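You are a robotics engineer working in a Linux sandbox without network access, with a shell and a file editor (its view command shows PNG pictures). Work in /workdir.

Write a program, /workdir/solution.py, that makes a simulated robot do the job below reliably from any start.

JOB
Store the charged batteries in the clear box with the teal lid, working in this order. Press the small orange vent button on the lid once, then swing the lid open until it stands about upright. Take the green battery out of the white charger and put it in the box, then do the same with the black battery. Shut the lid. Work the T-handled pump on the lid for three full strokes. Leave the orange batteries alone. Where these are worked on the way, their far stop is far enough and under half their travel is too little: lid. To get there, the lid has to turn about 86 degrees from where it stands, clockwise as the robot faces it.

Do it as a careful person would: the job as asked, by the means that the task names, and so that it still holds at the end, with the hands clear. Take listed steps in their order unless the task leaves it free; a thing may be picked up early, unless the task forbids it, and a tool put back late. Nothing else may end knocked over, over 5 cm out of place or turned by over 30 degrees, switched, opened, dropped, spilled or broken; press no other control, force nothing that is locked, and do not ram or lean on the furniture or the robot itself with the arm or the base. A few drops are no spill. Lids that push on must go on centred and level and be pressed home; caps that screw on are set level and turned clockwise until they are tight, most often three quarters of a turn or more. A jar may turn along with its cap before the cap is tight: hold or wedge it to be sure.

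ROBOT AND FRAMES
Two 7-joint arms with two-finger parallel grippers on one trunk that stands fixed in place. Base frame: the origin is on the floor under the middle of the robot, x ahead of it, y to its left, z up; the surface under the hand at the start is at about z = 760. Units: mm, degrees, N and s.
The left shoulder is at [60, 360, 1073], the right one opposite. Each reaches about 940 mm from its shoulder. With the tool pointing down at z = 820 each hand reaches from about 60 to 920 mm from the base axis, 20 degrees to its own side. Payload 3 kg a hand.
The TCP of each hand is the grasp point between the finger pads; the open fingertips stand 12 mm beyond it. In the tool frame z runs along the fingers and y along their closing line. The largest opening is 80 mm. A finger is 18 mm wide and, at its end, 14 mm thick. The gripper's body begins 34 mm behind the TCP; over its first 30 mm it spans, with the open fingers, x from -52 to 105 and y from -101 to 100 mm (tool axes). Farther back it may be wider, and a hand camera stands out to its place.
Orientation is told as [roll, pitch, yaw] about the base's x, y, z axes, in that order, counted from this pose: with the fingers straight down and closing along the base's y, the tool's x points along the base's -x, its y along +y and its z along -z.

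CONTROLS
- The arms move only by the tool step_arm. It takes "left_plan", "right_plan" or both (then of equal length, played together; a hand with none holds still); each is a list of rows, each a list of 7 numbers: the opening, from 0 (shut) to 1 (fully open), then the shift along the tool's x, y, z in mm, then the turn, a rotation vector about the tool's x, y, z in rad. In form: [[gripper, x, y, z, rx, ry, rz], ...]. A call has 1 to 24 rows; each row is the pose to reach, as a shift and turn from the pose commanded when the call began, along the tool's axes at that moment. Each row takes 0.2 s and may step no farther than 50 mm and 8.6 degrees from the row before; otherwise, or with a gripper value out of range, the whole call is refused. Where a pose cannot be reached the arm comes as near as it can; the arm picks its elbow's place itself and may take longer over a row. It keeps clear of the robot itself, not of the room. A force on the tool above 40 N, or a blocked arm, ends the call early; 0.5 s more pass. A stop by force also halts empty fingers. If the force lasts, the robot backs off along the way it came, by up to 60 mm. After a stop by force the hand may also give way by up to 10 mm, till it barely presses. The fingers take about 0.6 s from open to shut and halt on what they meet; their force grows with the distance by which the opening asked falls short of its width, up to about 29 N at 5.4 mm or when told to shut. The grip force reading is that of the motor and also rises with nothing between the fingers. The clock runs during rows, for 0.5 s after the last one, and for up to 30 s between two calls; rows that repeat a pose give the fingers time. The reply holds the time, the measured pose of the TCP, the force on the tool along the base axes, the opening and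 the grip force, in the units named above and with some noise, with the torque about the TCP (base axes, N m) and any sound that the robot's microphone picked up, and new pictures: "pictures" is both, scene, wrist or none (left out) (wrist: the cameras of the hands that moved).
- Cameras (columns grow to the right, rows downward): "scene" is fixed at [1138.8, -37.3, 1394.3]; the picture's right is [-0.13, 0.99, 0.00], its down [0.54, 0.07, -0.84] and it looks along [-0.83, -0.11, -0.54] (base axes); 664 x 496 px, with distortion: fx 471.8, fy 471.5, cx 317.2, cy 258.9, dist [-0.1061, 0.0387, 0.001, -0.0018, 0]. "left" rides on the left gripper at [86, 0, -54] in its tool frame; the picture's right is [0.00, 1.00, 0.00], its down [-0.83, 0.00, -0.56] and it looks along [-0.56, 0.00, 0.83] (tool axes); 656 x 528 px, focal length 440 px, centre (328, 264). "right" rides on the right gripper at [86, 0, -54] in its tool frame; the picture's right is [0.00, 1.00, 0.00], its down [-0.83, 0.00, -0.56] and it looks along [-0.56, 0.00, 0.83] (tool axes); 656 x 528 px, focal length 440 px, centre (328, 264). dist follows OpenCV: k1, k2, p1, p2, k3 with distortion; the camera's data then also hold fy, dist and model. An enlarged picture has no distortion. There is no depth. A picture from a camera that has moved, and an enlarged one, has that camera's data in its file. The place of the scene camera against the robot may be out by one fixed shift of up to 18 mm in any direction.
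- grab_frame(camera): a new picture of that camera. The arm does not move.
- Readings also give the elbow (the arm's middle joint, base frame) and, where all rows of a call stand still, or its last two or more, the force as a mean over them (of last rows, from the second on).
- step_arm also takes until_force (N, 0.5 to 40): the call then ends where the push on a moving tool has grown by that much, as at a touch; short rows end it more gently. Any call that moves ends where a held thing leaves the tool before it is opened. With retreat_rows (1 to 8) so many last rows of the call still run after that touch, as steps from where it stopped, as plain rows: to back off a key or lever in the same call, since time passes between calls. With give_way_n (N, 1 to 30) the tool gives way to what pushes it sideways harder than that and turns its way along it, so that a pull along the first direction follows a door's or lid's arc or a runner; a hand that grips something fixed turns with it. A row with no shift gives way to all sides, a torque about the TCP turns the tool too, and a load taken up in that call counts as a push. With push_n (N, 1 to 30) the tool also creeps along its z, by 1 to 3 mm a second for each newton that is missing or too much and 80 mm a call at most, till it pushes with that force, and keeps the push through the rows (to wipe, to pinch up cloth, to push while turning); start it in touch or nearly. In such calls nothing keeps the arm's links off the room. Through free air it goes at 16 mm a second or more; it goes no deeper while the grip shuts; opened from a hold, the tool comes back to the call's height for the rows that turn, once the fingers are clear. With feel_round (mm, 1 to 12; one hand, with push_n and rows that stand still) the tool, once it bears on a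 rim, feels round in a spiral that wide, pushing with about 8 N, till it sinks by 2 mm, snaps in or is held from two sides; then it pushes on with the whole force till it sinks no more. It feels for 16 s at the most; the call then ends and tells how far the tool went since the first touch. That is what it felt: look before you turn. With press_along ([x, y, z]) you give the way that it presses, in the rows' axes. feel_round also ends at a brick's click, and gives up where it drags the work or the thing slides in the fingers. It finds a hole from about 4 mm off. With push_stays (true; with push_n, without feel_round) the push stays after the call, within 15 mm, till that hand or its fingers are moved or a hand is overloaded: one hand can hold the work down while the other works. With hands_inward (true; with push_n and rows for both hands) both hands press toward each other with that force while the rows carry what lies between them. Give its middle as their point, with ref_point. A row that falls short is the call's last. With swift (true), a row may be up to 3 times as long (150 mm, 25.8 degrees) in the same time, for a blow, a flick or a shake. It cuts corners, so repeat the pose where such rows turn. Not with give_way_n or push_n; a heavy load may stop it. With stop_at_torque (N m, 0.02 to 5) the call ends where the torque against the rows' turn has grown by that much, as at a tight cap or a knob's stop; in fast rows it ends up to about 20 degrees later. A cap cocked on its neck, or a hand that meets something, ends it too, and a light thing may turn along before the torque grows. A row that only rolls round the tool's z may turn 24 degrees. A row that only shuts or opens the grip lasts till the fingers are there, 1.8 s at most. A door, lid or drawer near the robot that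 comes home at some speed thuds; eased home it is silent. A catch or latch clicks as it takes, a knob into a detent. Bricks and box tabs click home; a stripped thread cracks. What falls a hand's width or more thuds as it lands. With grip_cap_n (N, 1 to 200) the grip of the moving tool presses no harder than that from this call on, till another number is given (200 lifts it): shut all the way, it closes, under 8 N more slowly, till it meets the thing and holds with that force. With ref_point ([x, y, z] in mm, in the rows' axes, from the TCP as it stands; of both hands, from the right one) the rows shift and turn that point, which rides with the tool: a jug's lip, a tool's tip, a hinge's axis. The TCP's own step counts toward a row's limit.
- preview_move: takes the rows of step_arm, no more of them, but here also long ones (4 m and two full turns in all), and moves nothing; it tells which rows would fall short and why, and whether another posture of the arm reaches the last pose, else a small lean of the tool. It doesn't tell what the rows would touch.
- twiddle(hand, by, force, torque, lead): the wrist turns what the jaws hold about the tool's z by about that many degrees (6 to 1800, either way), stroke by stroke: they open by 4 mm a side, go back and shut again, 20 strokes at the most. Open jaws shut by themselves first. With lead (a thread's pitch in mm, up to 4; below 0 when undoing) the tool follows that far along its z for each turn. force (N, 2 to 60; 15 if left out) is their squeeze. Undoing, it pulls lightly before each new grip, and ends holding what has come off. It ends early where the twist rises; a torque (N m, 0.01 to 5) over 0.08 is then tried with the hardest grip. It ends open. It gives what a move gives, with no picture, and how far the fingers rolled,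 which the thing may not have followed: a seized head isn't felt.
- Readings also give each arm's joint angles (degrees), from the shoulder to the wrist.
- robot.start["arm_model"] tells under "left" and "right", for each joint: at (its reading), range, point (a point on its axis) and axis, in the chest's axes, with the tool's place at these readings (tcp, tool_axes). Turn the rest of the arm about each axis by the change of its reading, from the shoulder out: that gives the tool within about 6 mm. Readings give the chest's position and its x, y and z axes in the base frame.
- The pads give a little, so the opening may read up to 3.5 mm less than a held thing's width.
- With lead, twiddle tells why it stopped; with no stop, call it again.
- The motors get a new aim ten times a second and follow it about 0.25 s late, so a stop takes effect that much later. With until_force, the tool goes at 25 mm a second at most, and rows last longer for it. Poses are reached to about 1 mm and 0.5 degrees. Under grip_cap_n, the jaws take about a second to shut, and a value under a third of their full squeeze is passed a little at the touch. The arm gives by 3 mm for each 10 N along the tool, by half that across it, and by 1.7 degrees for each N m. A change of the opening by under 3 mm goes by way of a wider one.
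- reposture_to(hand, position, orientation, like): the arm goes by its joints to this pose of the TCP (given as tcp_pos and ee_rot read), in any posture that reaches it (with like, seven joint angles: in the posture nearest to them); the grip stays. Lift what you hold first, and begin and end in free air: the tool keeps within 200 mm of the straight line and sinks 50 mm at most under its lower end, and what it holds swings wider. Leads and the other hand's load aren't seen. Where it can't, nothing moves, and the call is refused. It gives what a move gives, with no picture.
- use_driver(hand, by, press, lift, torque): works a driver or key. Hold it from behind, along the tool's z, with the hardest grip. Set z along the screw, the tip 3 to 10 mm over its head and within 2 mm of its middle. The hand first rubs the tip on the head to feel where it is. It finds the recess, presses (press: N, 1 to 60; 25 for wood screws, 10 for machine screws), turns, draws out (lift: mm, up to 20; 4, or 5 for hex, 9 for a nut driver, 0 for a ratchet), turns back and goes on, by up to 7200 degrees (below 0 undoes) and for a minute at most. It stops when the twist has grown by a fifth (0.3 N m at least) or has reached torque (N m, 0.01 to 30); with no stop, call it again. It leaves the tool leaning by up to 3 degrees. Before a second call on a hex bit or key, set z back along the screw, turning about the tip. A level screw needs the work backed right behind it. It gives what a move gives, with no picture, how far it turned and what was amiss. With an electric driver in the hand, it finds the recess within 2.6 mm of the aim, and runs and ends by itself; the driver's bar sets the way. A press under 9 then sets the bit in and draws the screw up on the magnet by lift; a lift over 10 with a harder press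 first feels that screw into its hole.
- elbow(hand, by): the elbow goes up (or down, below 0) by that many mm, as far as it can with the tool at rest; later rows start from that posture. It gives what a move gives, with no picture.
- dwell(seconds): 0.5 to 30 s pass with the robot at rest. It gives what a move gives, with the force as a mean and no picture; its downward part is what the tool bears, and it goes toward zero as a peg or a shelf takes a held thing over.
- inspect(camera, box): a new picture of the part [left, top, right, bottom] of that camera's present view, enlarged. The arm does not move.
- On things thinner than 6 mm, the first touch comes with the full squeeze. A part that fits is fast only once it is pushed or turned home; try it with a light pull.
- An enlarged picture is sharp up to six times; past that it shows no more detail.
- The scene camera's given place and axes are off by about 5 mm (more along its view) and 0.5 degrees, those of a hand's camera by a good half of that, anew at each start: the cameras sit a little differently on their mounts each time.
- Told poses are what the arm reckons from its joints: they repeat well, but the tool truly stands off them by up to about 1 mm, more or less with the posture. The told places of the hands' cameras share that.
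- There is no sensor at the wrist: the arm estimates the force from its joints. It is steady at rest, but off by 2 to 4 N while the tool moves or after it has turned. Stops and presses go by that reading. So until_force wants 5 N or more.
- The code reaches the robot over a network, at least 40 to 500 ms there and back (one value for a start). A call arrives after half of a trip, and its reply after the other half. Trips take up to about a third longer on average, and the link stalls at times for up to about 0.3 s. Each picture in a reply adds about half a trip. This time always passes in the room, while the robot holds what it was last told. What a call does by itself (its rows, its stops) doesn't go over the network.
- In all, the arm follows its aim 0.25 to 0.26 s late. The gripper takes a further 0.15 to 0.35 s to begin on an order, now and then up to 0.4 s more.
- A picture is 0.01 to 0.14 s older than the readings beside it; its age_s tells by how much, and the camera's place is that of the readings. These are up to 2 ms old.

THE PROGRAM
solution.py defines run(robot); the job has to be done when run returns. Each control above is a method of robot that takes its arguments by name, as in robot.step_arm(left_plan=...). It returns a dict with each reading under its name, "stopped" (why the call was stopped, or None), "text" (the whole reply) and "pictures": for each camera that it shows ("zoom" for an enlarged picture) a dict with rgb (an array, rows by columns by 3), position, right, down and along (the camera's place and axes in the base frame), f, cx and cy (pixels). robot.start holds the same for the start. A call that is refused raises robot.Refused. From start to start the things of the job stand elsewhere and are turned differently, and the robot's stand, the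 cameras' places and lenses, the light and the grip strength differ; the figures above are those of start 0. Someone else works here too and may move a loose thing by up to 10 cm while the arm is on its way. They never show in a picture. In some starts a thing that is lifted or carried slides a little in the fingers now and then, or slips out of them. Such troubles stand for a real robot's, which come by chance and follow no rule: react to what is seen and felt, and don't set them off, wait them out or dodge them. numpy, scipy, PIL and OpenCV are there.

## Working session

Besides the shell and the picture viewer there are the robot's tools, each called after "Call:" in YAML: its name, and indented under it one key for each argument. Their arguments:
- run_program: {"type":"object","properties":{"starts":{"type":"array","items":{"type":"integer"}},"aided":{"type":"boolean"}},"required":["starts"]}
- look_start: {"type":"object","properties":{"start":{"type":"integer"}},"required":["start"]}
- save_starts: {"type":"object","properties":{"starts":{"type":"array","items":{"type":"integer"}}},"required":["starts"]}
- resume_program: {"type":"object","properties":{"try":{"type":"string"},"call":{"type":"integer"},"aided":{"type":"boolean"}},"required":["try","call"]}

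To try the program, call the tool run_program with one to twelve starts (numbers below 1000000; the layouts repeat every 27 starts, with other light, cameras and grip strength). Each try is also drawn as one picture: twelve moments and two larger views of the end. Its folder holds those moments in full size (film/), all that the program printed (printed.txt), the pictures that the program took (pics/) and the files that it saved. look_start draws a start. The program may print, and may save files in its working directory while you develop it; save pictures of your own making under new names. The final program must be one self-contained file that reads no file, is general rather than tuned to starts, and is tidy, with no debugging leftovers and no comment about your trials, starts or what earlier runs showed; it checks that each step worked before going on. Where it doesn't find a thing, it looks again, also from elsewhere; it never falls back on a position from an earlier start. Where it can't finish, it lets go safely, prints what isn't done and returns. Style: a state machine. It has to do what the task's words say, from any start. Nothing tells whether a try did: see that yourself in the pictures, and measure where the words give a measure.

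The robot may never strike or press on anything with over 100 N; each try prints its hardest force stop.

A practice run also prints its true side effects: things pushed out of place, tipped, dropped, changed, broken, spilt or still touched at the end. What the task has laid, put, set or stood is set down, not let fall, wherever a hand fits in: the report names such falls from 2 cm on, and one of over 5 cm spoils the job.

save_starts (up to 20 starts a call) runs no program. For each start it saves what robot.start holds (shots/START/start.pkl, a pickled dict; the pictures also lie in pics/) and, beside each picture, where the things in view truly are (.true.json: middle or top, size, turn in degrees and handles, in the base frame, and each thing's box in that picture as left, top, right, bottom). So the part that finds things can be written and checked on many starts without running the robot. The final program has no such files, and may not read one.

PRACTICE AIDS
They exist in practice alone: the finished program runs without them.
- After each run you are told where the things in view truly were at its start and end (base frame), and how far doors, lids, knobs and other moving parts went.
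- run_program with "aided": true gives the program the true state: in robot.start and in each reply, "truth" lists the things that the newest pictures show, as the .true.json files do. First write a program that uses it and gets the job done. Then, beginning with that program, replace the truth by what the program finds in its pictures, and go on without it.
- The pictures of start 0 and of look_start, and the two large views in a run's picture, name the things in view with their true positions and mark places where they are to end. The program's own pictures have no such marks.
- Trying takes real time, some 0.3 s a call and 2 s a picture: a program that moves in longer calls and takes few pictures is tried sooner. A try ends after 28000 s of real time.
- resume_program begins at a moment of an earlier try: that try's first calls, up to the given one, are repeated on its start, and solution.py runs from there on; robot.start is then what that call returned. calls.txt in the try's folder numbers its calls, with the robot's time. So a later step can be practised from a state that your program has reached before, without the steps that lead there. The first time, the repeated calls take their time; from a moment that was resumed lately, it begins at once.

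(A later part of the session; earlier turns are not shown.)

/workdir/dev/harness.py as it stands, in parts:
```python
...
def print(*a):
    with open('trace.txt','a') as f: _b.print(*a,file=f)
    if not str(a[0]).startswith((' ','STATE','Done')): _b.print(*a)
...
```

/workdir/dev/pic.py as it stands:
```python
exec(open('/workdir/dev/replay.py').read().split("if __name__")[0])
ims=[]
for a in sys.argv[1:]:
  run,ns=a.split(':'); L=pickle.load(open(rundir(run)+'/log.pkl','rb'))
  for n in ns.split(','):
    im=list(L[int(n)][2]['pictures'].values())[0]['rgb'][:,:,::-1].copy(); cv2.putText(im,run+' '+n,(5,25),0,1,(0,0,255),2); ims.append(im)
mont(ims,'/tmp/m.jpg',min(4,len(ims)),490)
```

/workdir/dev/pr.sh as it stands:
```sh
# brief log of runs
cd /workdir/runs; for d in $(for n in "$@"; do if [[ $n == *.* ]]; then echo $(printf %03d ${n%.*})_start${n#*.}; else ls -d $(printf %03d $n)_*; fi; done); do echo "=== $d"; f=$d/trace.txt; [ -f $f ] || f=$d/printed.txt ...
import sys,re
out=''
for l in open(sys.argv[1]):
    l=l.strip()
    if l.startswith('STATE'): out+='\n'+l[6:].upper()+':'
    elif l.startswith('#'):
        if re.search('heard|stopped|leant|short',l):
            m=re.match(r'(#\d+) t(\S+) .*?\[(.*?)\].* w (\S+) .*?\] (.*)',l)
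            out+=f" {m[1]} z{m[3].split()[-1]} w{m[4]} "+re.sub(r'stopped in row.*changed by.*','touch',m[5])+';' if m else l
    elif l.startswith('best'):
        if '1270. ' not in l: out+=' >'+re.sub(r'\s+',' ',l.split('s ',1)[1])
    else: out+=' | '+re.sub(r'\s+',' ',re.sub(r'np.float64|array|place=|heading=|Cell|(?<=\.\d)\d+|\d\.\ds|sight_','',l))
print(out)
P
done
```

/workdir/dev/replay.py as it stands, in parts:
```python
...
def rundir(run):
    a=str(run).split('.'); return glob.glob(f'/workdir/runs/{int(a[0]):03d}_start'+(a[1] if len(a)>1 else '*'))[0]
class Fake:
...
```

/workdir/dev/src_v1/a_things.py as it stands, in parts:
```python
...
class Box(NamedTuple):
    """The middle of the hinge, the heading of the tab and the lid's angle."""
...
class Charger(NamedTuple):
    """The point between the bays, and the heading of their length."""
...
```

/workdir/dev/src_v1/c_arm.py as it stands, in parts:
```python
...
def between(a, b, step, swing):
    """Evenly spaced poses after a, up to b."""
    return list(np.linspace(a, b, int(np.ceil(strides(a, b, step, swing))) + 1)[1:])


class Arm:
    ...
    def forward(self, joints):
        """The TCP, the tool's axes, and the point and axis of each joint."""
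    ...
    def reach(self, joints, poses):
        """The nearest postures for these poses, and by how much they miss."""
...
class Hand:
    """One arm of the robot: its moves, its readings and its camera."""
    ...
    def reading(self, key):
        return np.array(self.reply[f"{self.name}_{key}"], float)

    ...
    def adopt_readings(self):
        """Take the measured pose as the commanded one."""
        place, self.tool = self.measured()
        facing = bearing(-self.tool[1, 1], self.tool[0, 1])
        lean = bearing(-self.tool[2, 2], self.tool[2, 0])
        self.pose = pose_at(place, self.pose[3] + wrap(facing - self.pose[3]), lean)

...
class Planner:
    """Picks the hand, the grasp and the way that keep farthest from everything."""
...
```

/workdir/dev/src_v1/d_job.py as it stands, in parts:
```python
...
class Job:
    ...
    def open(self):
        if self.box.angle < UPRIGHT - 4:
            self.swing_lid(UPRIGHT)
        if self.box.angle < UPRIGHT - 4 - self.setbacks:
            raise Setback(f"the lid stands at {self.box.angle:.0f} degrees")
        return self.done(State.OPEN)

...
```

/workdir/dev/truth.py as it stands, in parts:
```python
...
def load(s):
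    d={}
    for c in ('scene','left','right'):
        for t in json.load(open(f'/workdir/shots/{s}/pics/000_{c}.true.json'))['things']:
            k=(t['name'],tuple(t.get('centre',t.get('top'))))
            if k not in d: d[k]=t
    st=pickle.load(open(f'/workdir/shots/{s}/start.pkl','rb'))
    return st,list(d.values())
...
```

View /workdir/runs/010_start10/film.png

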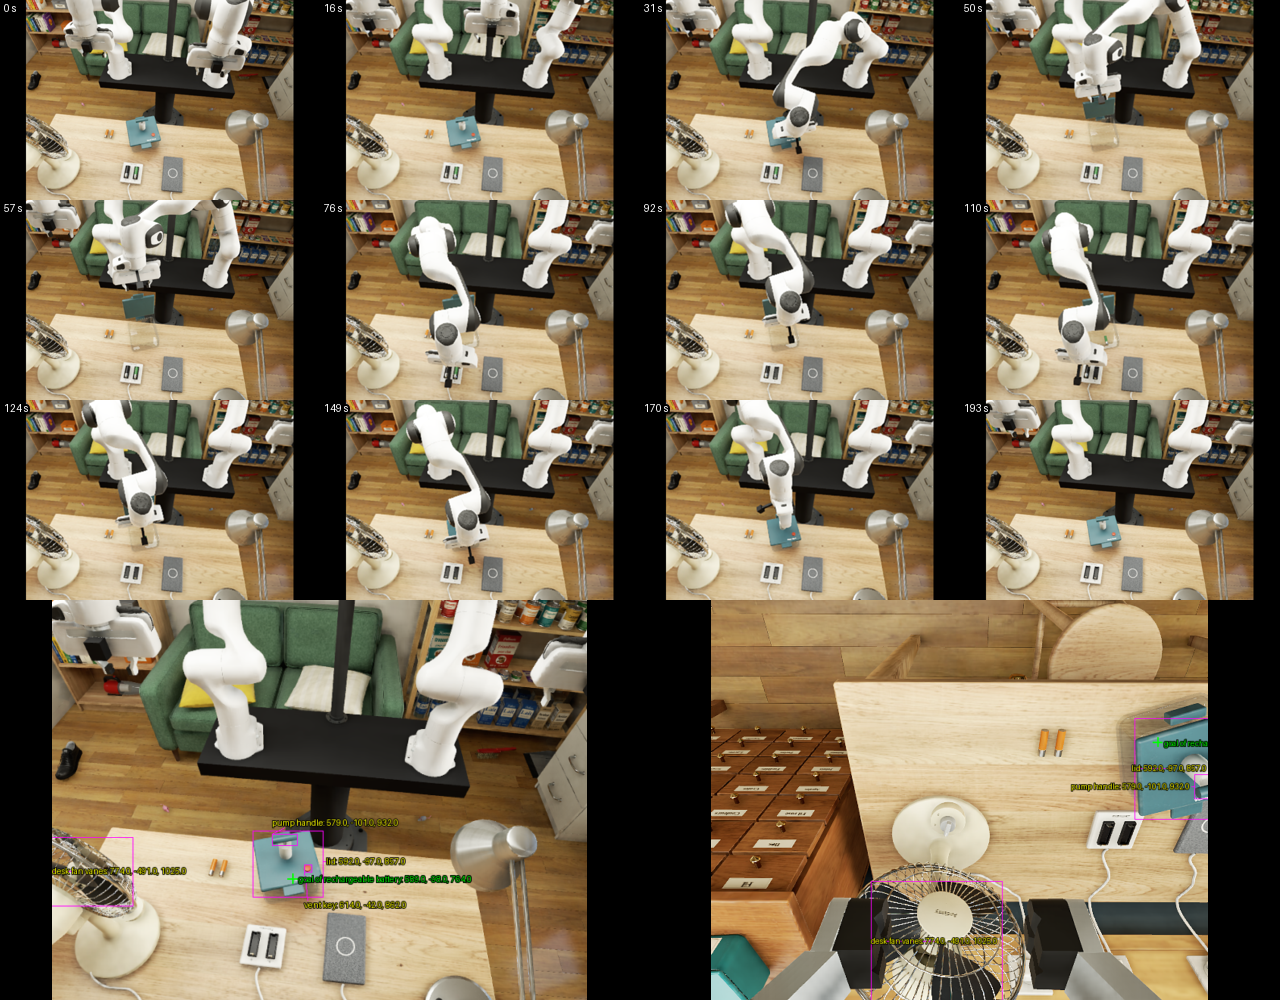

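```bash
cd /workdir && bash dev/pr.sh 9.14 9.15 | cut -c1-420
```

```text
=== 009_start14

PREPARE:
LOCATE: | T lid [349.0, 20.0] -17.4 -0.0 | T battery [640.0, -8.0, 786.0] -90.0 0 | T battery [640.0, -52.0, 786.0] -90.0 0 | locate (([348.8, 17.2, 343.2, 0. ]), ([642.6, -31.7, -0. ]))
VENT: >right [518.2 -34. 965. 343.2 -10. ] top 1270 >right [481.5 24.1 975. 343.2 -18. ] top 1270 | T lid [349.0, 20.0] -17.4 -0.0 | T charger [640.0, -30.0, 772.0] -90.0 0 | T battery [440.0, -180.0, 767.0] -90.0 0 | T battery [440.0, -210.0, 767.0] -90.0 0 | box [347.4 22. 342.2 0. ] #9 z876.4 w0.0 heard: click touch; | Done: press the vent button. | T lid [349.0, 20.0] -17.4 -0.0 | box [346.7 22.2 342.4 0. ]
OPEN: >right [515.4 -31.4 965. 342.4 -10. ] top 975 | T lid [349.0, 20.0] -17.4 -0.0 | box [347.7 22.1 342.4 0. ] | T lid [347.0, 22.0] -17.5 88.8 | box [344.4 23. 342.1 88.3] | Done: open the lid.
SEEK: | find_cell (None, ([642.6, -31.7, -0. ])) | T lid [347.0, 22.0] -17.5 88.8 | find_cell ((([642.5, -9.5, 786. ]), (0.0), seated=True), ([642.5, -31.5, 0.1]))
FETCH: >right [642.5 -9.5 893. 180.1 0. ] top 1270 | T lid [347.0, 22.0] -17.5 88.8 | find_cell ((([641., -9., 786.]), (-0.2), seated=True), ([640.9, -31. , -0.2])) #29 z794.2 w21.0 touch;
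STOW: >right [461. 0. 953. 342.1 -20. ] top 953 | STOW: FORCED DROP
RECOVER: >right [ 423.4 -2.5 1100. 342.1 12. ] top 1100
LOCATE: | T lid [347.0, 22.0] -17.5 88.8 | T battery [545.0, -7.0, 767.0] -4.0 0 | locate (([346.2, 23.3, 342.5, 89.1]), ([640.9, -31. , -0.2]))
SEEK: | find_cell ((([543.3, -13.2, 768. ]), (85.4), seated=False), ([640.9, -31. , -0.2]))
FETCH: >right [543.3 -13.2 918. 175.5 15. ] top 1100 | T lid [347.0, 22.0] -17.5 88.8 | find_cell ((([544.7, -15.3, 768. ]), (85.7), seated=False), ([641.4, -31.7, 0.1])) #44 z774.0 w79.0 touch;
STOW: >right [462.9 1.1 978. 342.5 -20. ] top 978 | T lid [347.0, 22.0] -17.5 88.8 | T battery [459.0, 2.0, 972.0] 162.0 35 | box [345.1 23.5 342.3 88. ] | T lid [347.0, 22.0] -17.5 88.8 | T battery [485.0, -6.0, 771.0] 63.0 90 | box [346.2 23.6 342.5 90.3] | Done: put the green battery in the box.
SEEK: | find_cell (None, ([641.4, -31.7, 0.1])) | T lid [347.0, 22.0] -17.5 88.8 | find_cell ((([642. , -53.6, 786. ]), (0.1), seated=True), ([641.9, -31.6, 0.2]))
FETCH: >right [642. -53.6 893. 180.2 -8. ] top 1018 | T lid [347.0, 22.0] -17.5 88.8 | find_cell ((([640.9, -52.2, 786. ]), (-0.0), seated=True), ([640.9, -30.2, -0. ])) #63 z795.0 w20.6 touch;
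STOW: >right [442.1 -21.3 953. 342.5 -20. ] top 953 | STOW: FORCED DROP
RECOVER: >right [ 425.4 -1.3 1100. 342.5 12. ] top 1100
LOCATE: | T lid [347.0, 22.0] -17.5 88.8 | T battery [635.0, -43.0, 789.0] 140.0 135 | T charger [638.0, -30.0, 772.0] -90.0 0 | locate (([345.9, 23.3, 342.5, 89. ]), ([640.9, -30.2, -0. ]))
SEEK: | find_cell (None, ([640.9, -30.2, -0. ])) | T lid [347.0, 22.0] -17.5 88.8 | find_cell ((([640.6, -53.4, 786. ]), (-0.2), seated=True), ([640.7, -31.4, -0.2]))
FETCH: >right [640.6 -53.4 918. 179.8 0. ] top 1100 | T lid [347.0, 22.0] -17.5 88.8 | find_cell (None, ([639.1, -30. , -0.6])) | FETCH: the battery is not where it was
RECOVER: >right [ 425. -1.7 1100. 342.5 12. ] top 1100
LOCATE: | T lid [347.0, 22.0] -17.5 88.8 | locate (([345.8, 23.2, 342.5, 89. ]), ([639.1, -30. , -0.6]))
SEEK: | find_cell (None, ([639.1, -30. , -0.6])) | T lid [347.0, 22.0] -17.5 88.8 | find_cell ((([640.4, -53.4, 786. ]), (-0.5), seated=True), ([640.6, -31.4, -0.5]))
FETCH: >right [640.4 -53.4 943. 359.5 0. ] top 1100 | T lid [347.0, 22.0] -17.5 88.8 | find_cell (None, ([637.5, -29.8, -0.6])) | FETCH: the battery is not where it was
RECOVER: >right [ 425. -1.7 1100. 342.5 12. ] top 1100
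LOCATE: | T lid [347.0, 22.0] -17.5 88.8 | locate (([345.8, 23. , 342.2, 89. ]), ([637.5, -29.8, -0.6]))
SEEK: | find_cell (None, ([637.5, -29.8, -0.6])) | T lid [347.0, 22.0] -17.5 88.8 | find_cell ((([640.4, -53.4, 786. ]), (-0.4), seated=True), ([640.6, -31.4, -0.4]))
FETCH: >right [640.4 -53.4 893. 359.6 0. ] top 1100 | T lid [347.0, 22.0] -17.5 88.8 | find_cell (None, ([637.5, -30. , -0.6])) | FETCH: the battery is not where it was
RECOVER: >right [ 424.8 -2.4 1100. 342.2 12. ] top 1100
LOCATE: | T lid [347.0, 22.0] -17.5 88.8 | locate (([345.9, 23.9, 342.4, 89. ]), ([637.5, -30. , -0.6]))
SEEK: | find_cell (None, ([637.5, -30. , -0.6])) | T lid [347.0, 22.0] -17.5 88.8 | find_cell ((([640.4, -53.5, 786. ]), (-0.4), seated=True), ([640.6, -31.5, -0.5]))
FETCH: >right [640.4 -53.5 918. 359.5 0. ] top 1100 | T lid [347.0, 22.0] -17.5 88.8 | find_cell (None, ([637.9, -29.7, -0.7])) | FETCH: the battery is not where it was
RECOVER: >right [ 425. -1.2 1100. 342.4 12. ] top 1100
LOCATE: | T lid [347.0, 22.0] -17.5 88.8 | locate (([346.5, 23.3, 342.3, 89. ]), ([637.9, -29.7, -0.7]))
SEEK: | find_cell (None, ([637.9, -29.7, -0.7])) | T lid [347.0, 22.0] -17.5 88.8 | find_cell ((([640.4, -53.4, 786. ]), (-0.5), seated=True), ([640.7, -31.4, -0.5]))
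FETCH: >right [640.4 -53.4 943. 359.5 0. ] top 1100 | T lid [347.0, 22.0] -17.5 88.8 | find_cell ((([637.1, -51.7, 786. ]), (-0.6), seated=True), ([637.4, -29.7, -0.7])) #103 z807.3 w20.8 touch; | FETCH: the fingers did not come down beside the battery
RECOVER: >right [ 425.5 -2. 1100. 342.3 12. ] top 1100
LOCATE: | T lid [347.0, 22.0] -17.5 88.8 | locate (([346.2, 23.3, 342.4, 89. ]), ([637.4, -29.7, -0.7]))
SEEK: | find_cell (None, ([637.4, -29.7, -0.7])) | T lid [347.0, 22.0] -17.5 88.8 | find_cell ((([640.3, -53.4, 786. ]), (-0.5), seated=True), ([640.5, -31.4, -0.5]))
FETCH: >right [640.3 -53.4 893. 359.5 0. ] top 1100 | T lid [347.0, 22.0] -17.5 88.8 | find_cell (None, ([637.9, -30. , -0.8])) | FETCH: the battery is not where it was
LET_GO:
FINISH: | Not done: put the black battery in the box; shut the lid; work the pump for three strokes.
=== 009_start15

PREPARE:
LOCATE: | T lid [601.0, 110.0] -88.9 -0.0 | T battery [840.0, -58.0, 786.0] -90.0 0 | T battery [840.0, -102.0, 786.0] -90.0 0 | locate (([600.3, 109. , 271.1, 0. ]), ([838.8, -82.9, 0.3]))
VENT: >right [603.5 -68. 965. 271.1 -10. ] top 1270 >right [647.6 -15.1 975. 271.1 -18. ] top 1270 | T lid [601.0, 110.0] -88.9 -0.0 | T charger [840.0, -80.0, 772.0] -90.0 0 | T battery [640.0, -230.0, 767.0] -90.0 0 | T battery [640.0, -260.0, 767.0] -90.0 0 | box [601.6 109.1 270.9 0. ] #8 z875.9 w0.0 heard: click touch; | Done: press the vent button. | T lid [601.0, 110.0] -88.9 -0.0 | box [601.5 108.9 271.1 0. ]
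OPEN: >right [604.9 -68.1 965. 271.1 -20. ] top 975 | T lid [601.0, 110.0] -88.9 -0.0 | box [602.1 109.7 270.9 0. ] | T lid [602.0, 111.0] -89.4 89.0 | box [601.7 108.6 270.3 89.1] | Done: open the lid.
SEEK: | find_cell (None, ([838.8, -82.9, 0.3])) | T lid [602.0, 111.0] -89.4 89.0 | find_cell ((([838.7, -60.8, 786. ]), (0.4), seated=True), ([838.9, -82.8, 0.4]))
FETCH: >right [838.7 -60.8 893. 180.4 -16. ] top 1100 | T lid [602.0, 111.0] -89.4 89.0 | find_cell ((([839.6, -59.3, 786. ]), (-0.2), seated=True), ([839.5, -81.3, -0.2])) #27 z795.6 w20.9 touch;
STOW: >right [616.1 3.7 953. 270.3 -10. ] top 953 | STOW: FORCED DROP
RECOVER: >right [ 602. 25.6 1100. 270.3 12. ] top 1100
LOCATE: | T lid [602.0, 111.0] -89.4 89.0 | T battery [841.0, -58.0, 788.0] -94.0 8 | locate (([602.1, 109.3, 270.4, 88.8]), ([839.5, -81.3, -0.2]))
SEEK: | find_cell ((([840. , -61.8, 781.8]), 175.9, seated=False), ([839.5, -81.3, -0.2]))
FETCH: >right [840. -61.8 918. 265.9 -30. ] top 1100 | T lid [602.0, 111.0] -89.4 89.0 | find_cell ((([833.1, -61.3, 788.1]), (-0.4), seated=False), ([839.5, -81.3, -0.2])) >right [833.1 -61.3 918. 269.5 -30. ] top 918 | T lid [602.0, 111.0] -89.4 89.0 | find_cell ((([833.3, -60.8, 787.3]), (-0.9), seated=False), ([839.5, -81.3, -0.2])) #42 z788.4 w78.9 touch; | FETCH: the battery is not between the fingers
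RECOVER: >right [ 602.7 26.3 1100. 270.4 12. ] top 1100
LOCATE: | T lid [602.0, 111.0] -89.4 89.0 | T battery [835.0, -58.0, 788.0] -94.0 8 | T battery [833.0, -101.0, 786.0] -91.0 1 | T charger [833.0, -79.0, 772.0] -91.0 0 | locate (([601.9, 109.2, 270.4, 88.8]), ([839.5, -81.3, -0.2]))
SEEK: | find_cell ((([834.4, -61.1, 786. ]), (-1.0), seated=True), ([834. , -83.1, -1.1]))
FETCH: >right [834.4 -61.1 943. 178.9 -12. ] top 1100 | T lid [602.0, 111.0] -89.4 89.0 | find_cell ((([832.1, -58.1, 786. ]), (-0.9), seated=True), ([831.8, -80.1, -0.9])) #53 z795.1 w20.9 touch;
STOW: >right [ 616.6 4.3 1003. 270.4 -10. ] top 1003 | T lid [602.0, 111.0] -89.4 89.0 | T battery [615.0, 6.0, 995.0] 1.0 7 | T battery [833.0, -101.0, 785.0] -91.0 1 | T charger [834.0, -79.0, 772.0] -91.0 0 | box [601.7 107.8 270.4 90.6] | T lid [602.0, 111.0] -89.4 89.0 | T battery [616.0, 5.0, 771.0] 1.0 0 | box [601.9 107.7 270.4 91.3] | Done: put the green battery in the box.
SEEK: | find_cell (None, ([831.8, -80.1, -0.9])) | T lid [602.0, 111.0] -89.4 89.0 | find_cell ((([ 832.3, -103.1, 786. ]), (-0.5), seated=True), ([832.5, -81.1, -0.6]))
FETCH: >right [ 832.3 -103.1 893. 179.4 -8. ] top 1018 | T lid [602.0, 111.0] -89.4 89.0 | find_cell ((([ 832.6, -101.5, 786. ]), (-1.1), seated=True), ([833.1, -79.5, -1.2])) #70 z794.7 w20.5 touch;
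STOW: >right [588.6 2.6 953. 270.4 -10. ] top 953 | STOW: FORCED DROP
RECOVER: >right [ 602.5 24.7 1100. 270.4 12. ] top 1100
LOCATE: | T lid [602.0, 111.0] -89.4 89.0 | T battery [851.0, -94.0, 789.0] -17.0 45 | locate (([602.2, 108.3, 270.3, 88.9]), ([833.1, -79.5, -1.2]))
SEEK: | find_cell ((([ 834., -105., 786.]), (-1.6), seated=True), ([834.6, -83. , -1.6]))
FETCH: >right [ 834. -105. 918. 178.4 -8. ] top 1100 | T lid [602.0, 111.0] -89.4 89.0 | find_cell (None, ([832.5, -79.4, -1.7])) | FETCH: the battery is not where it was
RECOVER: >right [ 602.6 25.3 1100. 270.3 12. ] top 1100
LOCATE: | T lid [602.0, 111.0] -89.4 89.0 | locate (([602.2, 109.1, 270.4, 88.7]), ([832.5, -79.4, -1.7]))
SEEK: | find_cell (None, ([834.5, -82.7, -1.7])) | T lid [602.0, 111.0] -89.4 89.0 | find_cell (None, ([832.3, -80.8, -1.4])) >right [ 831.6 -102.3 1100. 377.3 12. ] top 1100 | T lid [602.0, 111.0] -89.4 89.0 | find_cell (None, ([834.9, -78.3, -1.8])) | SEEK: there is no clear way to the place
RECOVER:
LOCATE: | T lid [602.0, 111.0] -89.4 89.0 | locate (([599.6, 107.6, 270.5, 89.6]), ([832.3, -80.9, -0.7]))
SEEK: | find_cell (None, ([834.9, -78.3, -1.8])) | T lid [602.0, 111.0] -89.4 89.0 | find_cell (None, ([832.1, -80.9, -1.5])) >right [ 831.6 -102.3 1100. 377.9 12. ] top 1100 | T lid [602.0, 111.0] -89.4 89.0 | find_cell (None, ([834.6, -78.3, -1.8])) | SEEK: there is no clear way to the place
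RECOVER:
LOCATE: | T lid [602.0, 111.0] -89.4 89.0 | locate (([599.4, 107.3, 270.6, 89.9]), ([832.3, -81. , -0.7]))
SEEK: | find_cell (None, ([834.6, -78.3, -1.7])) | T lid [602.0, 111.0] -89.4 89.0 | find_cell (None, ([832.1, -80.9, -1.5])) >right [ 831.6 -102.3 1100. 377.9 12. ] top 1100 | T lid [602.0, 111.0] -89.4 89.0 | find_cell (None, ([834.7, -78.3, -1.8])) | SEEK: there is no clear way to the place
RECOVER:
LOCATE: | T lid [602.0, 111.0] -89.4 89.0 | locate (([599.4, 107.5, 270.6, 89.7]), ([832.3, -80.9, -0.7]))
SEEK: | find_cell (None, ([834.7, -78.3, -1.8])) | T lid [602.0, 111.0] -89.4 89.0 | find_cell (None, ([832.1, -80.9, -1.5])) >right [ 831.6 -102.3 1100. 377.9 12. ] top 1100 | T lid [602.0, 111.0] -89.4 89.0 | find_cell (None, ([834.6, -78.3, -1.8])) | SEEK: there is no clear way to the place
RECOVER:
LOCATE: | T lid [602.0, 111.0] -89.4 89.0 | locate (([599.5, 107.5, 270.6, 89.8]), ([832.3, -80.9, -0.7]))
SEEK: | find_cell (None, ([834.6, -78.3, -1.7])) | T lid [602.0, 111.0] -89.4 89.0 | find_cell (None, ([832.1, -80.9, -1.5])) >right [ 831.6 -102.3 1100. 377.9 12. ] top 1100 | T lid [602.0, 111.0] -89.4 89.0 | find_cell (None, ([834.6, -78.3, -1.8])) | SEEK: there is no clear way to the place
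LET_GO: | LET_GO: the right hand fell short of its aim
FINISH: | FINISH: there is no clear way to the place | Not done: put the black battery in the box; shut the lid; work the pump for three strokes.
```

```bash
cd /workdir && cat dev/lc.py; python3 dev/pic.py 9.14:75,79 9.15:80,86 9.8:37 9.2:86 9.7:38 9.15:39
```

```text
"checks seated_cell / loose_cell against the truth in logged views"
exec(open('/workdir/dev/replay.py').read().split("if __name__")[0])
ims={k:[] for k in('FP','FN','TP','SFP','SFN','STP')}
def crop(v,p,txt):
    px=v.project(np.array(p,float)); h=45*v.focal[0]/v.depth(np.array(p,float)); k=60/h
    im=cv2.warpAffine(v.rgb[:,:,::-1].copy(),np.array([[k,0,60-k*px[0]],[0,k,60-k*px[1]]]),(120,120)); cv2.putText(im,txt,(1,10),0,.4,(0,0,255),1); return im
for run in sys.argv[1:]:
    ch=None; P={}
    for n,c,v,B,bats in views(run):
        if not P:
            s=sorted([t['centre'] for t in pickle.load(open(rundir(run)+'/log.pkl','rb'))[0][2]['truth'] if t['name']=='rechargeable battery' and t['centre'][2]>780],key=lambda p:p[1]); P={'black':s[0],'green':s[-1]}; O=np.mean([s[0],s[-1]],0)+(-200,-165,0)
        pts=[t['centre'] for t in bats if apart(t['centre'],O)>20]
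        now=(ch and track_charger(v,ch)) or search_charger(v); ch=now if now and(c!='scene' or not ch) else ch
        txt=f'{run}.{n}{c[0]}'
        if now:
            st=[p for p in pts if 783<p[2]<790]; F=[(k,seated_cell(v,k,now)) for k in P]; F=[(k,x) for k,x in F if x]; tol=12 if c!='scene' else 28
            for k,x in F: ims['STP' if min([apart(x.place,p) for p in st]+[99])<tol and apart(x.place,P[k])<tol else 'SFP'].append(crop(v,x.place,txt+' S'+k[0]))
            for p in st:
                if min([apart(x.place,p) for k,x in F]+[99])>tol: ims['SFN'].append(crop(v,p,txt+' SFN'))
        if c=='scene' or (B and B.angle<45): continue
        F=[(k,loose_cell(v,k,B or Box(0,0,0,0),ch or Charger(0,0,0),v.hand.measured()[0])) for k in P]; F=[(k,x) for k,x in F if x]
        for k,x in F:
            d=min([apart(x.place,p) for p in pts+[P['green']]]+[999]); ims['TP' if d<20 else 'FP'].append(crop(v,x.place,f'{txt} {k[0]} {d:.0f}'))
        for p in pts:
            if p[2]<783 and v.at(v.clear,np.array([p],float))[0]>.9 and min([apart(x.place,p) for k,x in F]+[999])>14: ims['FN'].append(crop(v,p,txt+' FN'))
print({k:len(x) for k,x in ims.items()})
mont(ims['FP'][:32]+ims['FN'][:32]+ims['SFP'][:16]+ims['SFN'][:16],'/tmp/m.jpg',16,120)
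```

View /tmp/m.jpg

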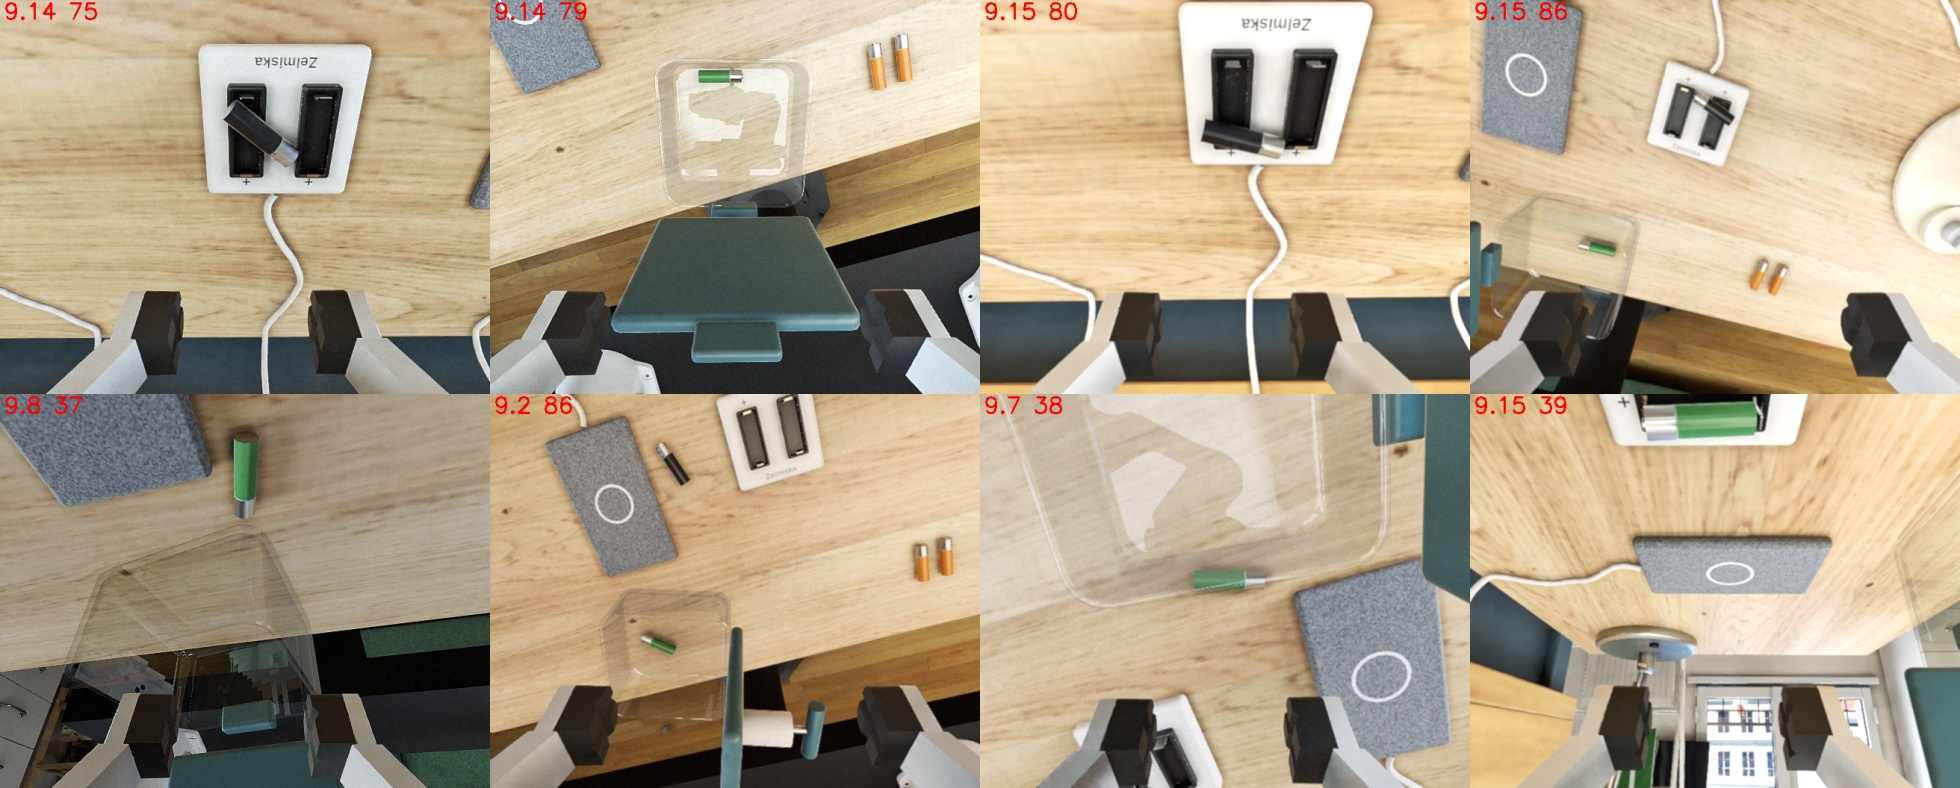

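```bash
cd /workdir && grep -n -B4 -A3 "no clear way" runs/009_start15/trace.txt | head -24 | cut -c1-330; tail -12 runs/009_start15/trace.txt | cut -c1-330; grep -n "831" runs/009_start15/trace.txt | grep "#" | head -4 | cut -c1-330
```

```text
195-  #85 t212.8 r n15 [831.6, -103.1, 1100.0] [-0.1, 11.8, -162.8] F [-3.4, -4.4, -5.4] w 79.6 0.1 [4, 58, 43, 34, -37, 83, -170]
196-  #86 grab_frame {'camera': 'right'}
197-      T lid [602.0, 111.0] -89.4 89.0
198-    find_cell 0.0s (None, array([834.9, -78.3,  -1.8]))
199:SEEK: there is no clear way to the place
200-STATE recover
201-STATE locate
202-  #87 grab_frame {'camera': 'scene'}
--
211-  #89 t218.9 r n2 [831.5, -103.1, 1100.1] [-0.1, 11.8, -162.4] F [-3.5, -4.3, -5.1] w 79.6 0.2 [4, 58, 43, 34, -37, 83, -170]
212-  #90 grab_frame {'camera': 'right'}
213-      T lid [602.0, 111.0] -89.4 89.0
214-    find_cell 0.0s (None, array([834.6, -78.3,  -1.8]))
215:SEEK: there is no clear way to the place
216-STATE recover
217-STATE locate
218-  #91 grab_frame {'camera': 'scene'}
--
227-  #93 t224.8 r n2 [831.5, -103.1, 1100.1] [-0.1, 11.8, -162.4] F [-3.7, -4.4, -4.7] w 79.6 0.1 [4, 58, 43, 34, -37, 83, -170]
228-  #94 grab_frame {'camera': 'right'}
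229-      T lid [602.0, 111.0] -89.4 89.0
230-    find_cell 0.0s (None, array([834.7, -78.3,  -1.8]))
231:SEEK: there is no clear way to the place
232-STATE recover
  #101 t236.8 r n2 [831.5, -103.1, 1100.1] [-0.1, 11.8, -162.4] F [-3.9, -3.9, -4.4] w 79.6 0.0 [4, 58, 43, 34, -37, 83, -170]
  #102 grab_frame {'camera': 'right'}
      T lid [602.0, 111.0] -89.4 89.0
    find_cell 0.0s (None, array([834.6, -78.3,  -1.8]))
SEEK: there is no clear way to the place
STATE let_go
  #103 t238.5 r n2 grip_cap_n=200 [831.5, -103.1, 1100.1] [-0.1, 11.8, -162.4] F [-4.4, -3.9, -4.3] w 79.6 0.1 [4, 58, 43, 34, -37, 83, -170]
  #104 t239.6 r n5 [830.5, -102.3, 1110.9] [-0.1, 12.0, -162.4] F [-3.5, -5.1, -2.3] w 79.6 0.1 [9, 62, 38, 23, -35, 87, -173]
LET_GO: the right hand fell short of its aim
STATE finish
FINISH: there is no clear way to the place
Not done: put the black battery in the box; shut the lid; work the pump for three strokes.
121:  #56 t141.2 r n7 [831.6, -59.3, 942.8] [0.0, -12.0, -1.0] F [0.2, -0.3, 0.0] w 12.4 29.6 [13, 59, 17, 49, -21, 62, 30]
157:  #73 t177.7 r n5 [831.3, -102.0, 892.9] [0.0, -8.3, -1.1] F [1.8, -0.9, 0.0] w 12.2 29.9 [9, 60, 17, 54, -20, 60, 27]
160:  #74 t182.9 r n17 [831.6, -102.3, 953.0] [0.1, -8.4, -1.1] F [2.4, -0.6, 0.1] w 0.0 22.4 [10, 56, 17, 51, -19, 65, 26]
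163:  #75 t184.5 r n2 grip_cap_n=200 [831.6, -102.3, 953.0] [0.1, -8.4, -1.1] F [2.2, -0.2, 0.0] w 12.0 0.1 [10, 56, 17, 51, -19, 65, 26]
```

```bash
cd /workdir && bash dev/pr.sh 9.2 | sed 's/| T lid [^|]*//g' | sed -n 8,40p | cut -c1-400;  bash dev/pr.sh 9.7 | sed 's/| T lid [^|]*//g' | sed -n 8,22p | cut -c1-400
```

```text
FETCH: >right [ 691. -160. 893. 180.2 4. ] top 1270 | find_cell ((([ 690.7, -158.5, 786. ]), (-0.0), seated=True), ([ 690.7, -180.5, -0.1])) #28 z794.7 w20.0 stops so far: 1, the hardest at 40 N touch;
STOW: >right [464.6 32.5 953. 96.3 -10. ] top 1270 | STOW: FORCED DROP
RECOVER: >right [ 471.5 13.2 1100. 401.3 12. ] top 1100
LOCATE: | T battery [796.0, -82.0, 767.0] 28.0 135 | T battery [691.0, -202.0, 786.0] -90.0 0 | T charger [691.0, -180.0, 772.0] -90.0 0 | locate (([444.8, -64.2, 71.3, 88.4]), ([ 690.7, -180.5, -0.1]))
SEEK: | find_cell (None, ([ 690.7, -180.5, -0.1])) | find_cell (None, ([ 693.3, -179.3, 0. ])) >right [ 675.3 -149.7 1100. 339.6 12. ] top 1100 | find_cell ((([791.8, -74.8, 767.2]), (118.2), seated=False), ([ 690.2, -179.6, 0.1]))
FETCH: >right [791.8 -74.8 918. 298.2 -15. ] top 1100 | find_cell ((([790.1, -71.6, 766.5]), (118.2), seated=False), ([ 690.2, -179.6, 0.1])) #45 z774.1 w32.0 stops so far: 1, the hardest at 40 N touch;
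STOW: >right [464.5 33.6 978. 406.3 -20. ] top 978 | T battery [472.0, 41.0, 970.0] 131.0 135 | box [445.8 -64.1 70.9 90.2] | T battery [474.0, 42.0, 771.0] 136.0 135 | box [445.3 -64.7 70.9 88.4] | Done: put the green battery in the box.
SEEK: | find_cell (None, ([ 690.2, -179.6, 0.1])) | find_cell ((([ 693.3, -201.4, 786. ]), (0.0), seated=True), ([ 693.2, -179.4, 0. ]))
FETCH: >right [ 693.3 -201.4 893. 360. -4. ] top 1100 | find_cell ((([ 690.4, -201.6, 786. ]), (0.0), seated=True), ([ 690.3, -179.6, 0.1])) #62 z794.8 w20.4 stops so far: 1, the hardest at 40 N touch;
STOW: >right [494. 37. 953. 405.9 -20. ] top 953 | STOW: FORCED DROP
RECOVER: >right [ 472.5 13.7 1100. 400.9 12. ] top 1100
LOCATE: | T battery [615.0, -111.0, 767.0] -74.0 0 | T charger [691.0, -179.0, 772.0] -90.0 0 | locate (([444.5, -64. , 71.3, 88.5]), ([ 690.3, -179.6, 0.1]))
SEEK: | find_cell ((([ 609. , -114. , 767.7]), (16.6), seated=False), ([ 690.3, -179.6, 0.1]))
FETCH: >right [ 609. -114. 918. 196.6 30. ] top 1100 | find_cell ((([ 609.2, -112.7, 767.3]), (16.8), seated=False), ([ 690.3, -179.6, 0.1])) #76 z774.8 w32.0 stops so far: 1, the hardest at 40 N touch; | FETCH: the battery is not between the fingers
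RECOVER: >right [ 471.1 14.7 1100. 401.3 12. ] top 1100
LOCATE: | T battery [693.0, -62.0, 767.0] -74.0 0 | locate (([444.7, -64.6, 71.3, 88.4]), ([ 690.3, -179.6, 0.1]))
SEEK: | find_cell (None, ([ 690.3, -179.6, 0.1])) | find_cell (None, ([ 693.7, -178.7, 0. ])) >right [ 608.8 -112.8 1100. 343.6 12. ] top 1100 | find_cell ((([444.5, -66.3, 768.4]), (164.7), seated=False), ([ 690.8, -179.2, -0.3]))
FETCH: | FETCH: there is no clear way to the place
RECOVER:
LOCATE: | locate (([440.3, -63.3, 72.6, 88.7]), ([ 690.8, -179.2, -0.3]))
SEEK: | find_cell ((([445. , -66.5, 768.9]), (164.7), seated=False), ([ 690.8, -179.2, -0.4]))
FETCH: | FETCH: there is no clear way to the place
RECOVER:
LOCATE: | locate (([440.3, -63.3, 72.6, 88.7]), ([ 690.8, -179.2, -0.3]))
SEEK: | find_cell ((([445. , -66.5, 768.9]), (164.7), seated=False), ([ 690.8, -179.2, -0.4]))
FETCH: | FETCH: there is no clear way to the place
RECOVER:
LOCATE: | locate (([440.3, -63.3, 72.6, 88.7]), ([ 690.8, -179.2, -0.3]))
SEEK: | find_cell ((([445. , -66.5, 768.9]), (164.7), seated=False), ([ 690.8, -179.2, -0.4]))
FETCH: | FETCH: there is no clear way to the place
RECOVER:
LOCATE: | locate (([440.3, -63.3, 72.6, 88.7]), ([ 690.8, -179.2, -0.3]))
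SEEK: | find_cell ((([445. , -66.5, 768.9]), (164.7), seated=False), ([ 690.8, -179.2, -0.4]))
FETCH: >right [ 840.9 -110. 893. 180.4 -8. ] top 1100 | find_cell ((([ 840.7, -108.7, 786. ]), (-0.2), seated=True), ([ 840.6, -130.7, -0.3])) #26 z795.3 w21.1 touch;
STOW: >right [626.4 -22.4 953. 261.2 -10. ] top 953 | STOW: FORCED DROP
RECOVER: >right [ 615.9 1.5 1100. 261.2 12. ] top 1100
LOCATE: | T battery [709.0, -14.0, 767.0] -19.0 90 | T battery [841.0, -152.0, 786.0] -90.0 0 | T charger [841.0, -130.0, 772.0] -90.0 0 | locate (([629.2, 84.2, 261.3, 89.1]), ([ 840.6, -130.7, -0.3]))
SEEK: | find_cell ((([708.6, -20. , 767.9]), (71.7), seated=False), ([ 843.8, -130.5, -0.2]))
FETCH: >right [708.6 -20. 918. 161.8 15. ] top 1270 | find_cell ((([707.3, -21.8, 767.9]), (71.1), seated=False), ([ 843.8, -130.5, -0.2])) #41 z855.2 w78.5 touch; | FETCH: the fingers did not come down beside the battery
RECOVER: >right [ 616.7 2.1 1100. 201.3 12. ] top 1100
LOCATE: | locate (([630.2, 82.6, 261.6, 89. ]), ([ 844. , -132.6, -0.4]))
SEEK: | find_cell ((([708.4, -21.9, 767.4]), (71.1), seated=False), ([ 844. , -132.6, -0.4]))
FETCH: >right [708.4 -21.9 943. 161.1 15. ] top 1100 | find_cell ((([707. , -22.4, 767.8]), (71.1), seated=False), ([ 844. , -132.6, -0.4])) #49 z855.6 w78.5 touch; | FETCH: the fingers did not come down beside the battery
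RECOVER: >right [ 618.1 0.5 1100. 201.6 12. ] top 1100
LOCATE: | locate (([629.8, 82.4, 261.6, 89. ]), ([ 843.7, -132.6, -0.3]))
SEEK: | find_cell ((([708. , -22. , 767.4]), (71.2), seated=False), ([ 843.8, -132.6, -0.4]))
FETCH: >right [708. -22. 893. 161.2 15. ] top 1100 | find_cell ((([706.8, -22. , 767.7]), (70.9), seated=False), ([ 843.8, -132.6, -0.4])) #57 z855.2 w78.5 touch; | FETCH: the fingers did not come down beside the battery
RECOVER: >right [ 617.7 0.3 1100. 201.6 12. ] top 1100
```

```bash
cd /workdir && cat > /tmp/t.py <<'E'
exec(open('/workdir/dev/replay.py').read().split("if __name__")[0])
L=pickle.load(open(rundir('9.15')+'/log.pkl','rb')); f=Fake(); f.start=L[0][2]
h=Hand(f,'right'); h.reply=L[85][2]; h.pose=np.array([831,-103,1100,377,12.]); h.adopt_readings(); print(h.pose, h.arm.least,h.arm.most)
P=Planner(Box(602,109,270.4,89),Charger(832,-80,0),80,False)
q=h.reading('joint angles')[None]; print(h.arm.forward(q)[0])
for goal in ([420,0,1100,180,0],[420,0,1100,377,0]):
    q=h.reading('joint angles')[None]
    for p in between(h.pose,np.array(goal,float),30,12):
        q,m=h.arm.reach(q,p[None]); print(p,q[0],m)
E
python3 /tmp/t.py
```

```text
[ 831.6 -103.1 1100.   377.2   11.8] [-164.  -99. -164.    6. -164.  -33. -209.] [164.  99. 164. 174. 164. 179. 119.]
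[[ 831.4 -102.9 1100.8]]
[ 807.4  -97.  1100.   365.6   11.1] [  -1.9   50.3   44.8   51.5  -37.8   78.4 -153.5] [3.]
[ 783.2  -91.  1100.   354.    10.4] [  -3.6   45.2   44.3   60.   -36.6   77.  -139.2] [0.1]
[ 759.   -84.9 1100.   342.4    9.7] [  -4.3   40.9   43.6   66.3  -35.1   76.7 -125.7] [0.]
[ 734.8  -78.8 1100.   330.8    9. ] [  -4.4   37.2   43.    71.4  -33.1   76.9 -112.7] [0.]
[ 710.5  -72.8 1100.   319.2    8.3] [  -4.3   33.7   42.4   75.8  -30.8   77.3 -100.1] [0.]
[ 686.3  -66.7 1100.   307.6    7.6] [ -4.2  30.4  41.9  79.9 -28.1  77.5 -87.8] [0.]
[ 662.1  -60.6 1100.   296.     6.9] [ -4.   27.1  41.4  83.9 -25.1  77.4 -75.7] [0.]
[ 637.9  -54.6 1100.   284.4    6.2] [ -3.9  23.7  41.1  87.9 -21.8  77.  -63.9] [0.]
[ 613.7  -48.5 1100.   272.8    5.6] [ -3.9  20.2  40.8  92.  -18.3  76.2 -52.3] [0.]
[ 589.5  -42.5 1100.   261.2    4.9] [ -3.7  16.6  40.6  96.2 -14.7  75.  -40.9] [0.]
[ 565.3  -36.4 1100.   249.6    4.2] [ -3.6  12.8  40.5 100.5 -11.   73.5 -29.7] [0.]
[ 541.1  -30.3 1100.   238.     3.5] [ -3.3   8.9  40.4 104.8  -7.3  71.9 -18.5] [0.]
[ 516.8  -24.3 1100.   226.4    2.8] [ -2.8   4.9  40.5 108.9  -3.8  70.2  -7.4] [0.]
[ 492.6  -18.2 1100.   214.8    2.1] [ -2.3   0.8  40.8 112.9  -0.4  68.5   3.9] [0.]
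[ 468.4  -12.1 1100.   203.2    1.4] [ -1.7  -3.1  41.3 116.7   2.7  67.   15.2] [0.]
[ 444.2   -6.1 1100.   191.6    0.7] [ -1.2  -7.1  42.2 120.1   5.6  65.9  26.9] [0.]
[ 420.    0. 1100.  180.    0.] [ -0.7 -10.9  43.4 123.1   8.2  65.1  38.7] [0.]
[ 804.2  -96.2 1100.   377.2   11. ] [  -4.3   49.9   47.2   53.9  -37.    77.1 -164.8] [4.3]
[ 776.7  -89.4 1100.   377.2   10.2] [  -8.6   44.6   49.3   64.4  -35.6   74.2 -161.7] [0.1]
[ 749.3  -82.5 1100.   377.2    9.4] [ -11.9   40.2   51.3   72.7  -34.    72.1 -159.4] [0.]
[ 721.8  -75.6 1100.   377.2    8.7] [ -14.8   36.1   53.3   79.6  -32.2   70.4 -157.5] [0.]
[ 694.4  -68.7 1100.   377.1    7.9] [ -17.5   32.3   55.3   85.7  -30.2   68.9 -156. ] [0.]
[ 667.   -61.9 1100.   377.1    7.1] [ -20.    28.6   57.5   91.2  -28.    67.6 -154.8] [0.]
[ 639.5  -55.  1100.   377.1    6.3] [ -22.5   24.9   60.    96.1  -25.4   66.5 -153.9] [0.]
[ 612.1  -48.1 1100.   377.1    5.5] [ -25.1   21.    62.6  100.7  -22.4   65.4 -153.4] [0.]
[ 584.6  -41.2 1100.   377.1    4.7] [ -27.9   16.9   65.5  104.9  -18.8   64.5 -153.4] [0.]
[ 557.2  -34.4 1100.   377.1    3.9] [ -31.1   12.2   68.9  108.8  -14.2   63.7 -154.2] [0.]
[ 529.8  -27.5 1100.   377.1    3.1] [ -35.     6.3   72.6  112.4   -7.9   63.  -156.2] [0.1]
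[ 502.3  -20.6 1100.   377.     2.4] [ -38.4   -2.9   75.2  115.6    2.2   63.  -161.2] [0.3]
[ 474.9  -13.7 1100.   377.     1.6] [ -36.6  -12.1   72.9  118.1   12.2   64.5 -166.2] [0.1]
[ 447.4   -6.9 1100.   377.     0.8] [ -31.7  -17.2   68.9  120.4   17.3   66.2 -167.7] [0.1]
[ 420.    0. 1100.  377.    0.] [ -27.3  -21.3   66.   122.4   21.    68.  -168. ] [0.]
```

```bash
cd /workdir && grep -E "#(7[4-9]|80) " runs/009_start2/trace.txt | cut -c1-260; grep -E "hardest" runs/009_start2/trace.txt | head -1 | cut -c1-460;  grep -B3 -E "hardest" runs/009_start2/trace.txt | head -3 | cut -c1-260; grep -E "stops so far: [12]" runs/009_start4/trace.txt | awk '/far: 1/&&!a++||/far: 2/&&!b++' | cut -c1-460; grep -h "until_force" runs/009_start14/trace.txt | cut -c1-330
```

```text
  #74 t186.3 r n2 [609.0, -113.0, 918.2] [-0.1, 29.9, 16.9] F [4.1, -2.0, -0.6] w 40.0 0.0 [34, 38, -14, 83, 10, 88, 0] stops so far: 1, the hardest at 40 N
  #75 t187.8 r n2 grip_cap_n=200 [609.0, -113.0, 918.2] [-0.1, 29.9, 16.9] F [4.4, -2.1, -0.9] w 32.0 0.0 [34, 38, -14, 84, 10, 88, 0] stops so far: 1, the hardest at 40 N
  #76 t194.6 r n8 until_force=6 [608.8, -112.8, 774.8] [0.0, 29.9, 16.9] F [1.3, -0.1, 2.8] w 32.0 0.1 [33, 51, -13, 83, 13, 76, -1] stops so far: 1, the hardest at 40 N stopped in row 8 (right hand): the force on the tool changed by as much as was asked; the 
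  #77 t196.1 r n2 grip_cap_n=200 [608.7, -112.8, 774.8] [-0.1, 29.9, 16.9] F [1.1, 0.1, 1.1] w 0.0 23.6 [33, 51, -13, 83, 13, 76, -1] stops so far: 1, the hardest at 40 N
  #78 t198.0 r n6 [609.1, -112.4, 789.8] [-0.1, 29.9, 16.9] F [0.8, 0.9, -0.2] w 0.0 23.2 [33, 50, -13, 84, 13, 77, -1] stops so far: 1, the hardest at 40 N
  #79 t199.4 r n2 grip_cap_n=200 [609.1, -112.4, 789.8] [-0.1, 29.9, 16.9] F [0.9, 0.9, -0.3] w 12.0 0.1 [33, 50, -13, 84, 13, 77, -1] stops so far: 1, the hardest at 40 N
  #80 t201.1 r n5 [609.0, -112.7, 830.0] [-0.1, 29.9, 16.9] F [0.5, -1.4, 0.1] w 12.0 0.1 [33, 46, -13, 85, 12, 80, 0] stops so far: 1, the hardest at 40 N
  #8 t26.7 l n6 until_force=16 [445.4, 71.2, 876.5] [0.1, -17.7, -79.2] F [-0.5, -0.5, 1.6] w 0.4 0.4 [0, 8, 37, 147, 29, 13, -70] heard: click stops so far: 1, the hardest at 40 N stopped in row 6 (left hand): the force on the tool passed its limit at 40 N (the readings
      T charger [690.0, -180.0, 772.0] -90.0 0
    sight_box 0.0s [446.6 -62.   70.8   0. ]
  #7 t21.7 l n2 [444.6, 71.0, 974.5] [-0.1, -17.7, -79.1] F [-0.3, -3.5, 2.1] w 0.0 20.4 [-1, -9, 37, 145, 33, 32, -70]
  #48 t120.1 r n4 until_force=8.0 [465.8, -177.3, 817.5] [0.0, -20.2, 114.6] F [-0.8, -0.9, -0.4] w 12.3 32.7 [39, 15, -16, 142, 49, 33, -136] stops so far: 1, the hardest at 40 N stopped in row 4 (right hand): the force on the tool passed its limit at 40 N (the reading
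  #73 t183.6 r n8 until_force=6 [583.1, -185.0, 772.3] [0.0, 0.0, 152.5] F [-2.5, -0.4, 2.7] w 31.9 0.0 [3, 32, 12, 124, -16, 24, -122] stops so far: 2, the hardest at 40 N stopped in row 8 (right hand): the force on the tool passed its limit at 40 N (the reading
  #9 t29.8 r n6 until_force=16 [480.2, 26.4, 876.4] [0.0, -18.1, 162.2] F [1.8, -0.8, 3.2] w 0.0 25.6 [18, 26, 21, 114, 7, 51, -128] heard: click stopped in row 6 (right hand): the force on the tool changed by as much as was asked; the 
  #15 t41.1 r n6 until_force=8.0 [516.2, -30.8, 852.3] [0.0, -9.9, 162.4] F [1.6, 0.6, -0.6] w 67.8 0.1 [15, 25, 19, 119, 0, 42, -128]
  #29 t76.6 r n6 until_force=6 [641.1, -8.8, 794.2] [0.0, -0.1, -0.3] F [-0.6, 0.3, -0.3] w 21.0 0.1 [54, 48, -26, 94, 28, 44, 14] stopped in row 6 (right hand): the force on the tool changed by as much as was asked; the 
  #44 t117.2 r n8 until_force=6 [545.0, -15.0, 774.0] [-0.1, 15.1, -4.2] F [-1.5, -0.1, 1.6] w 79.0 0.0 [46, 41, -13, 104, 24, 49, 21] stopped in row 8 (right hand): the force on the tool changed by as much as was asked; the 
  #53 t138.6 r n4 until_force=8.0 [461.5, 0.7, 817.7] [-0.1, -19.8, 162.3] F [-1.9, 0.1, 0.0] w 49.6 32.9 [36, 27, 2, 119, 21, 46, -141]
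  #63 t160.9 r n6 until_force=6 [641.6, -52.7, 795.0] [0.0, -7.9, -0.3] F [-0.3, -0.9, 1.0] w 20.6 0.1 [51, 42, -23, 106, 23, 28, 15] stopped in row 6 (right hand): the force on the tool changed by as much as was asked; the 
  #103 t255.2 r n8 until_force=6 [637.0, -50.6, 807.3] [-0.2, -0.1, 179.5] F [0.5, 1.2, 0.9] w 20.8 0.2 [58, 45, -33, 100, 34, 44, -172] stopped in row 8 (right hand): the force on the tool changed by as much as was asked; the 
```

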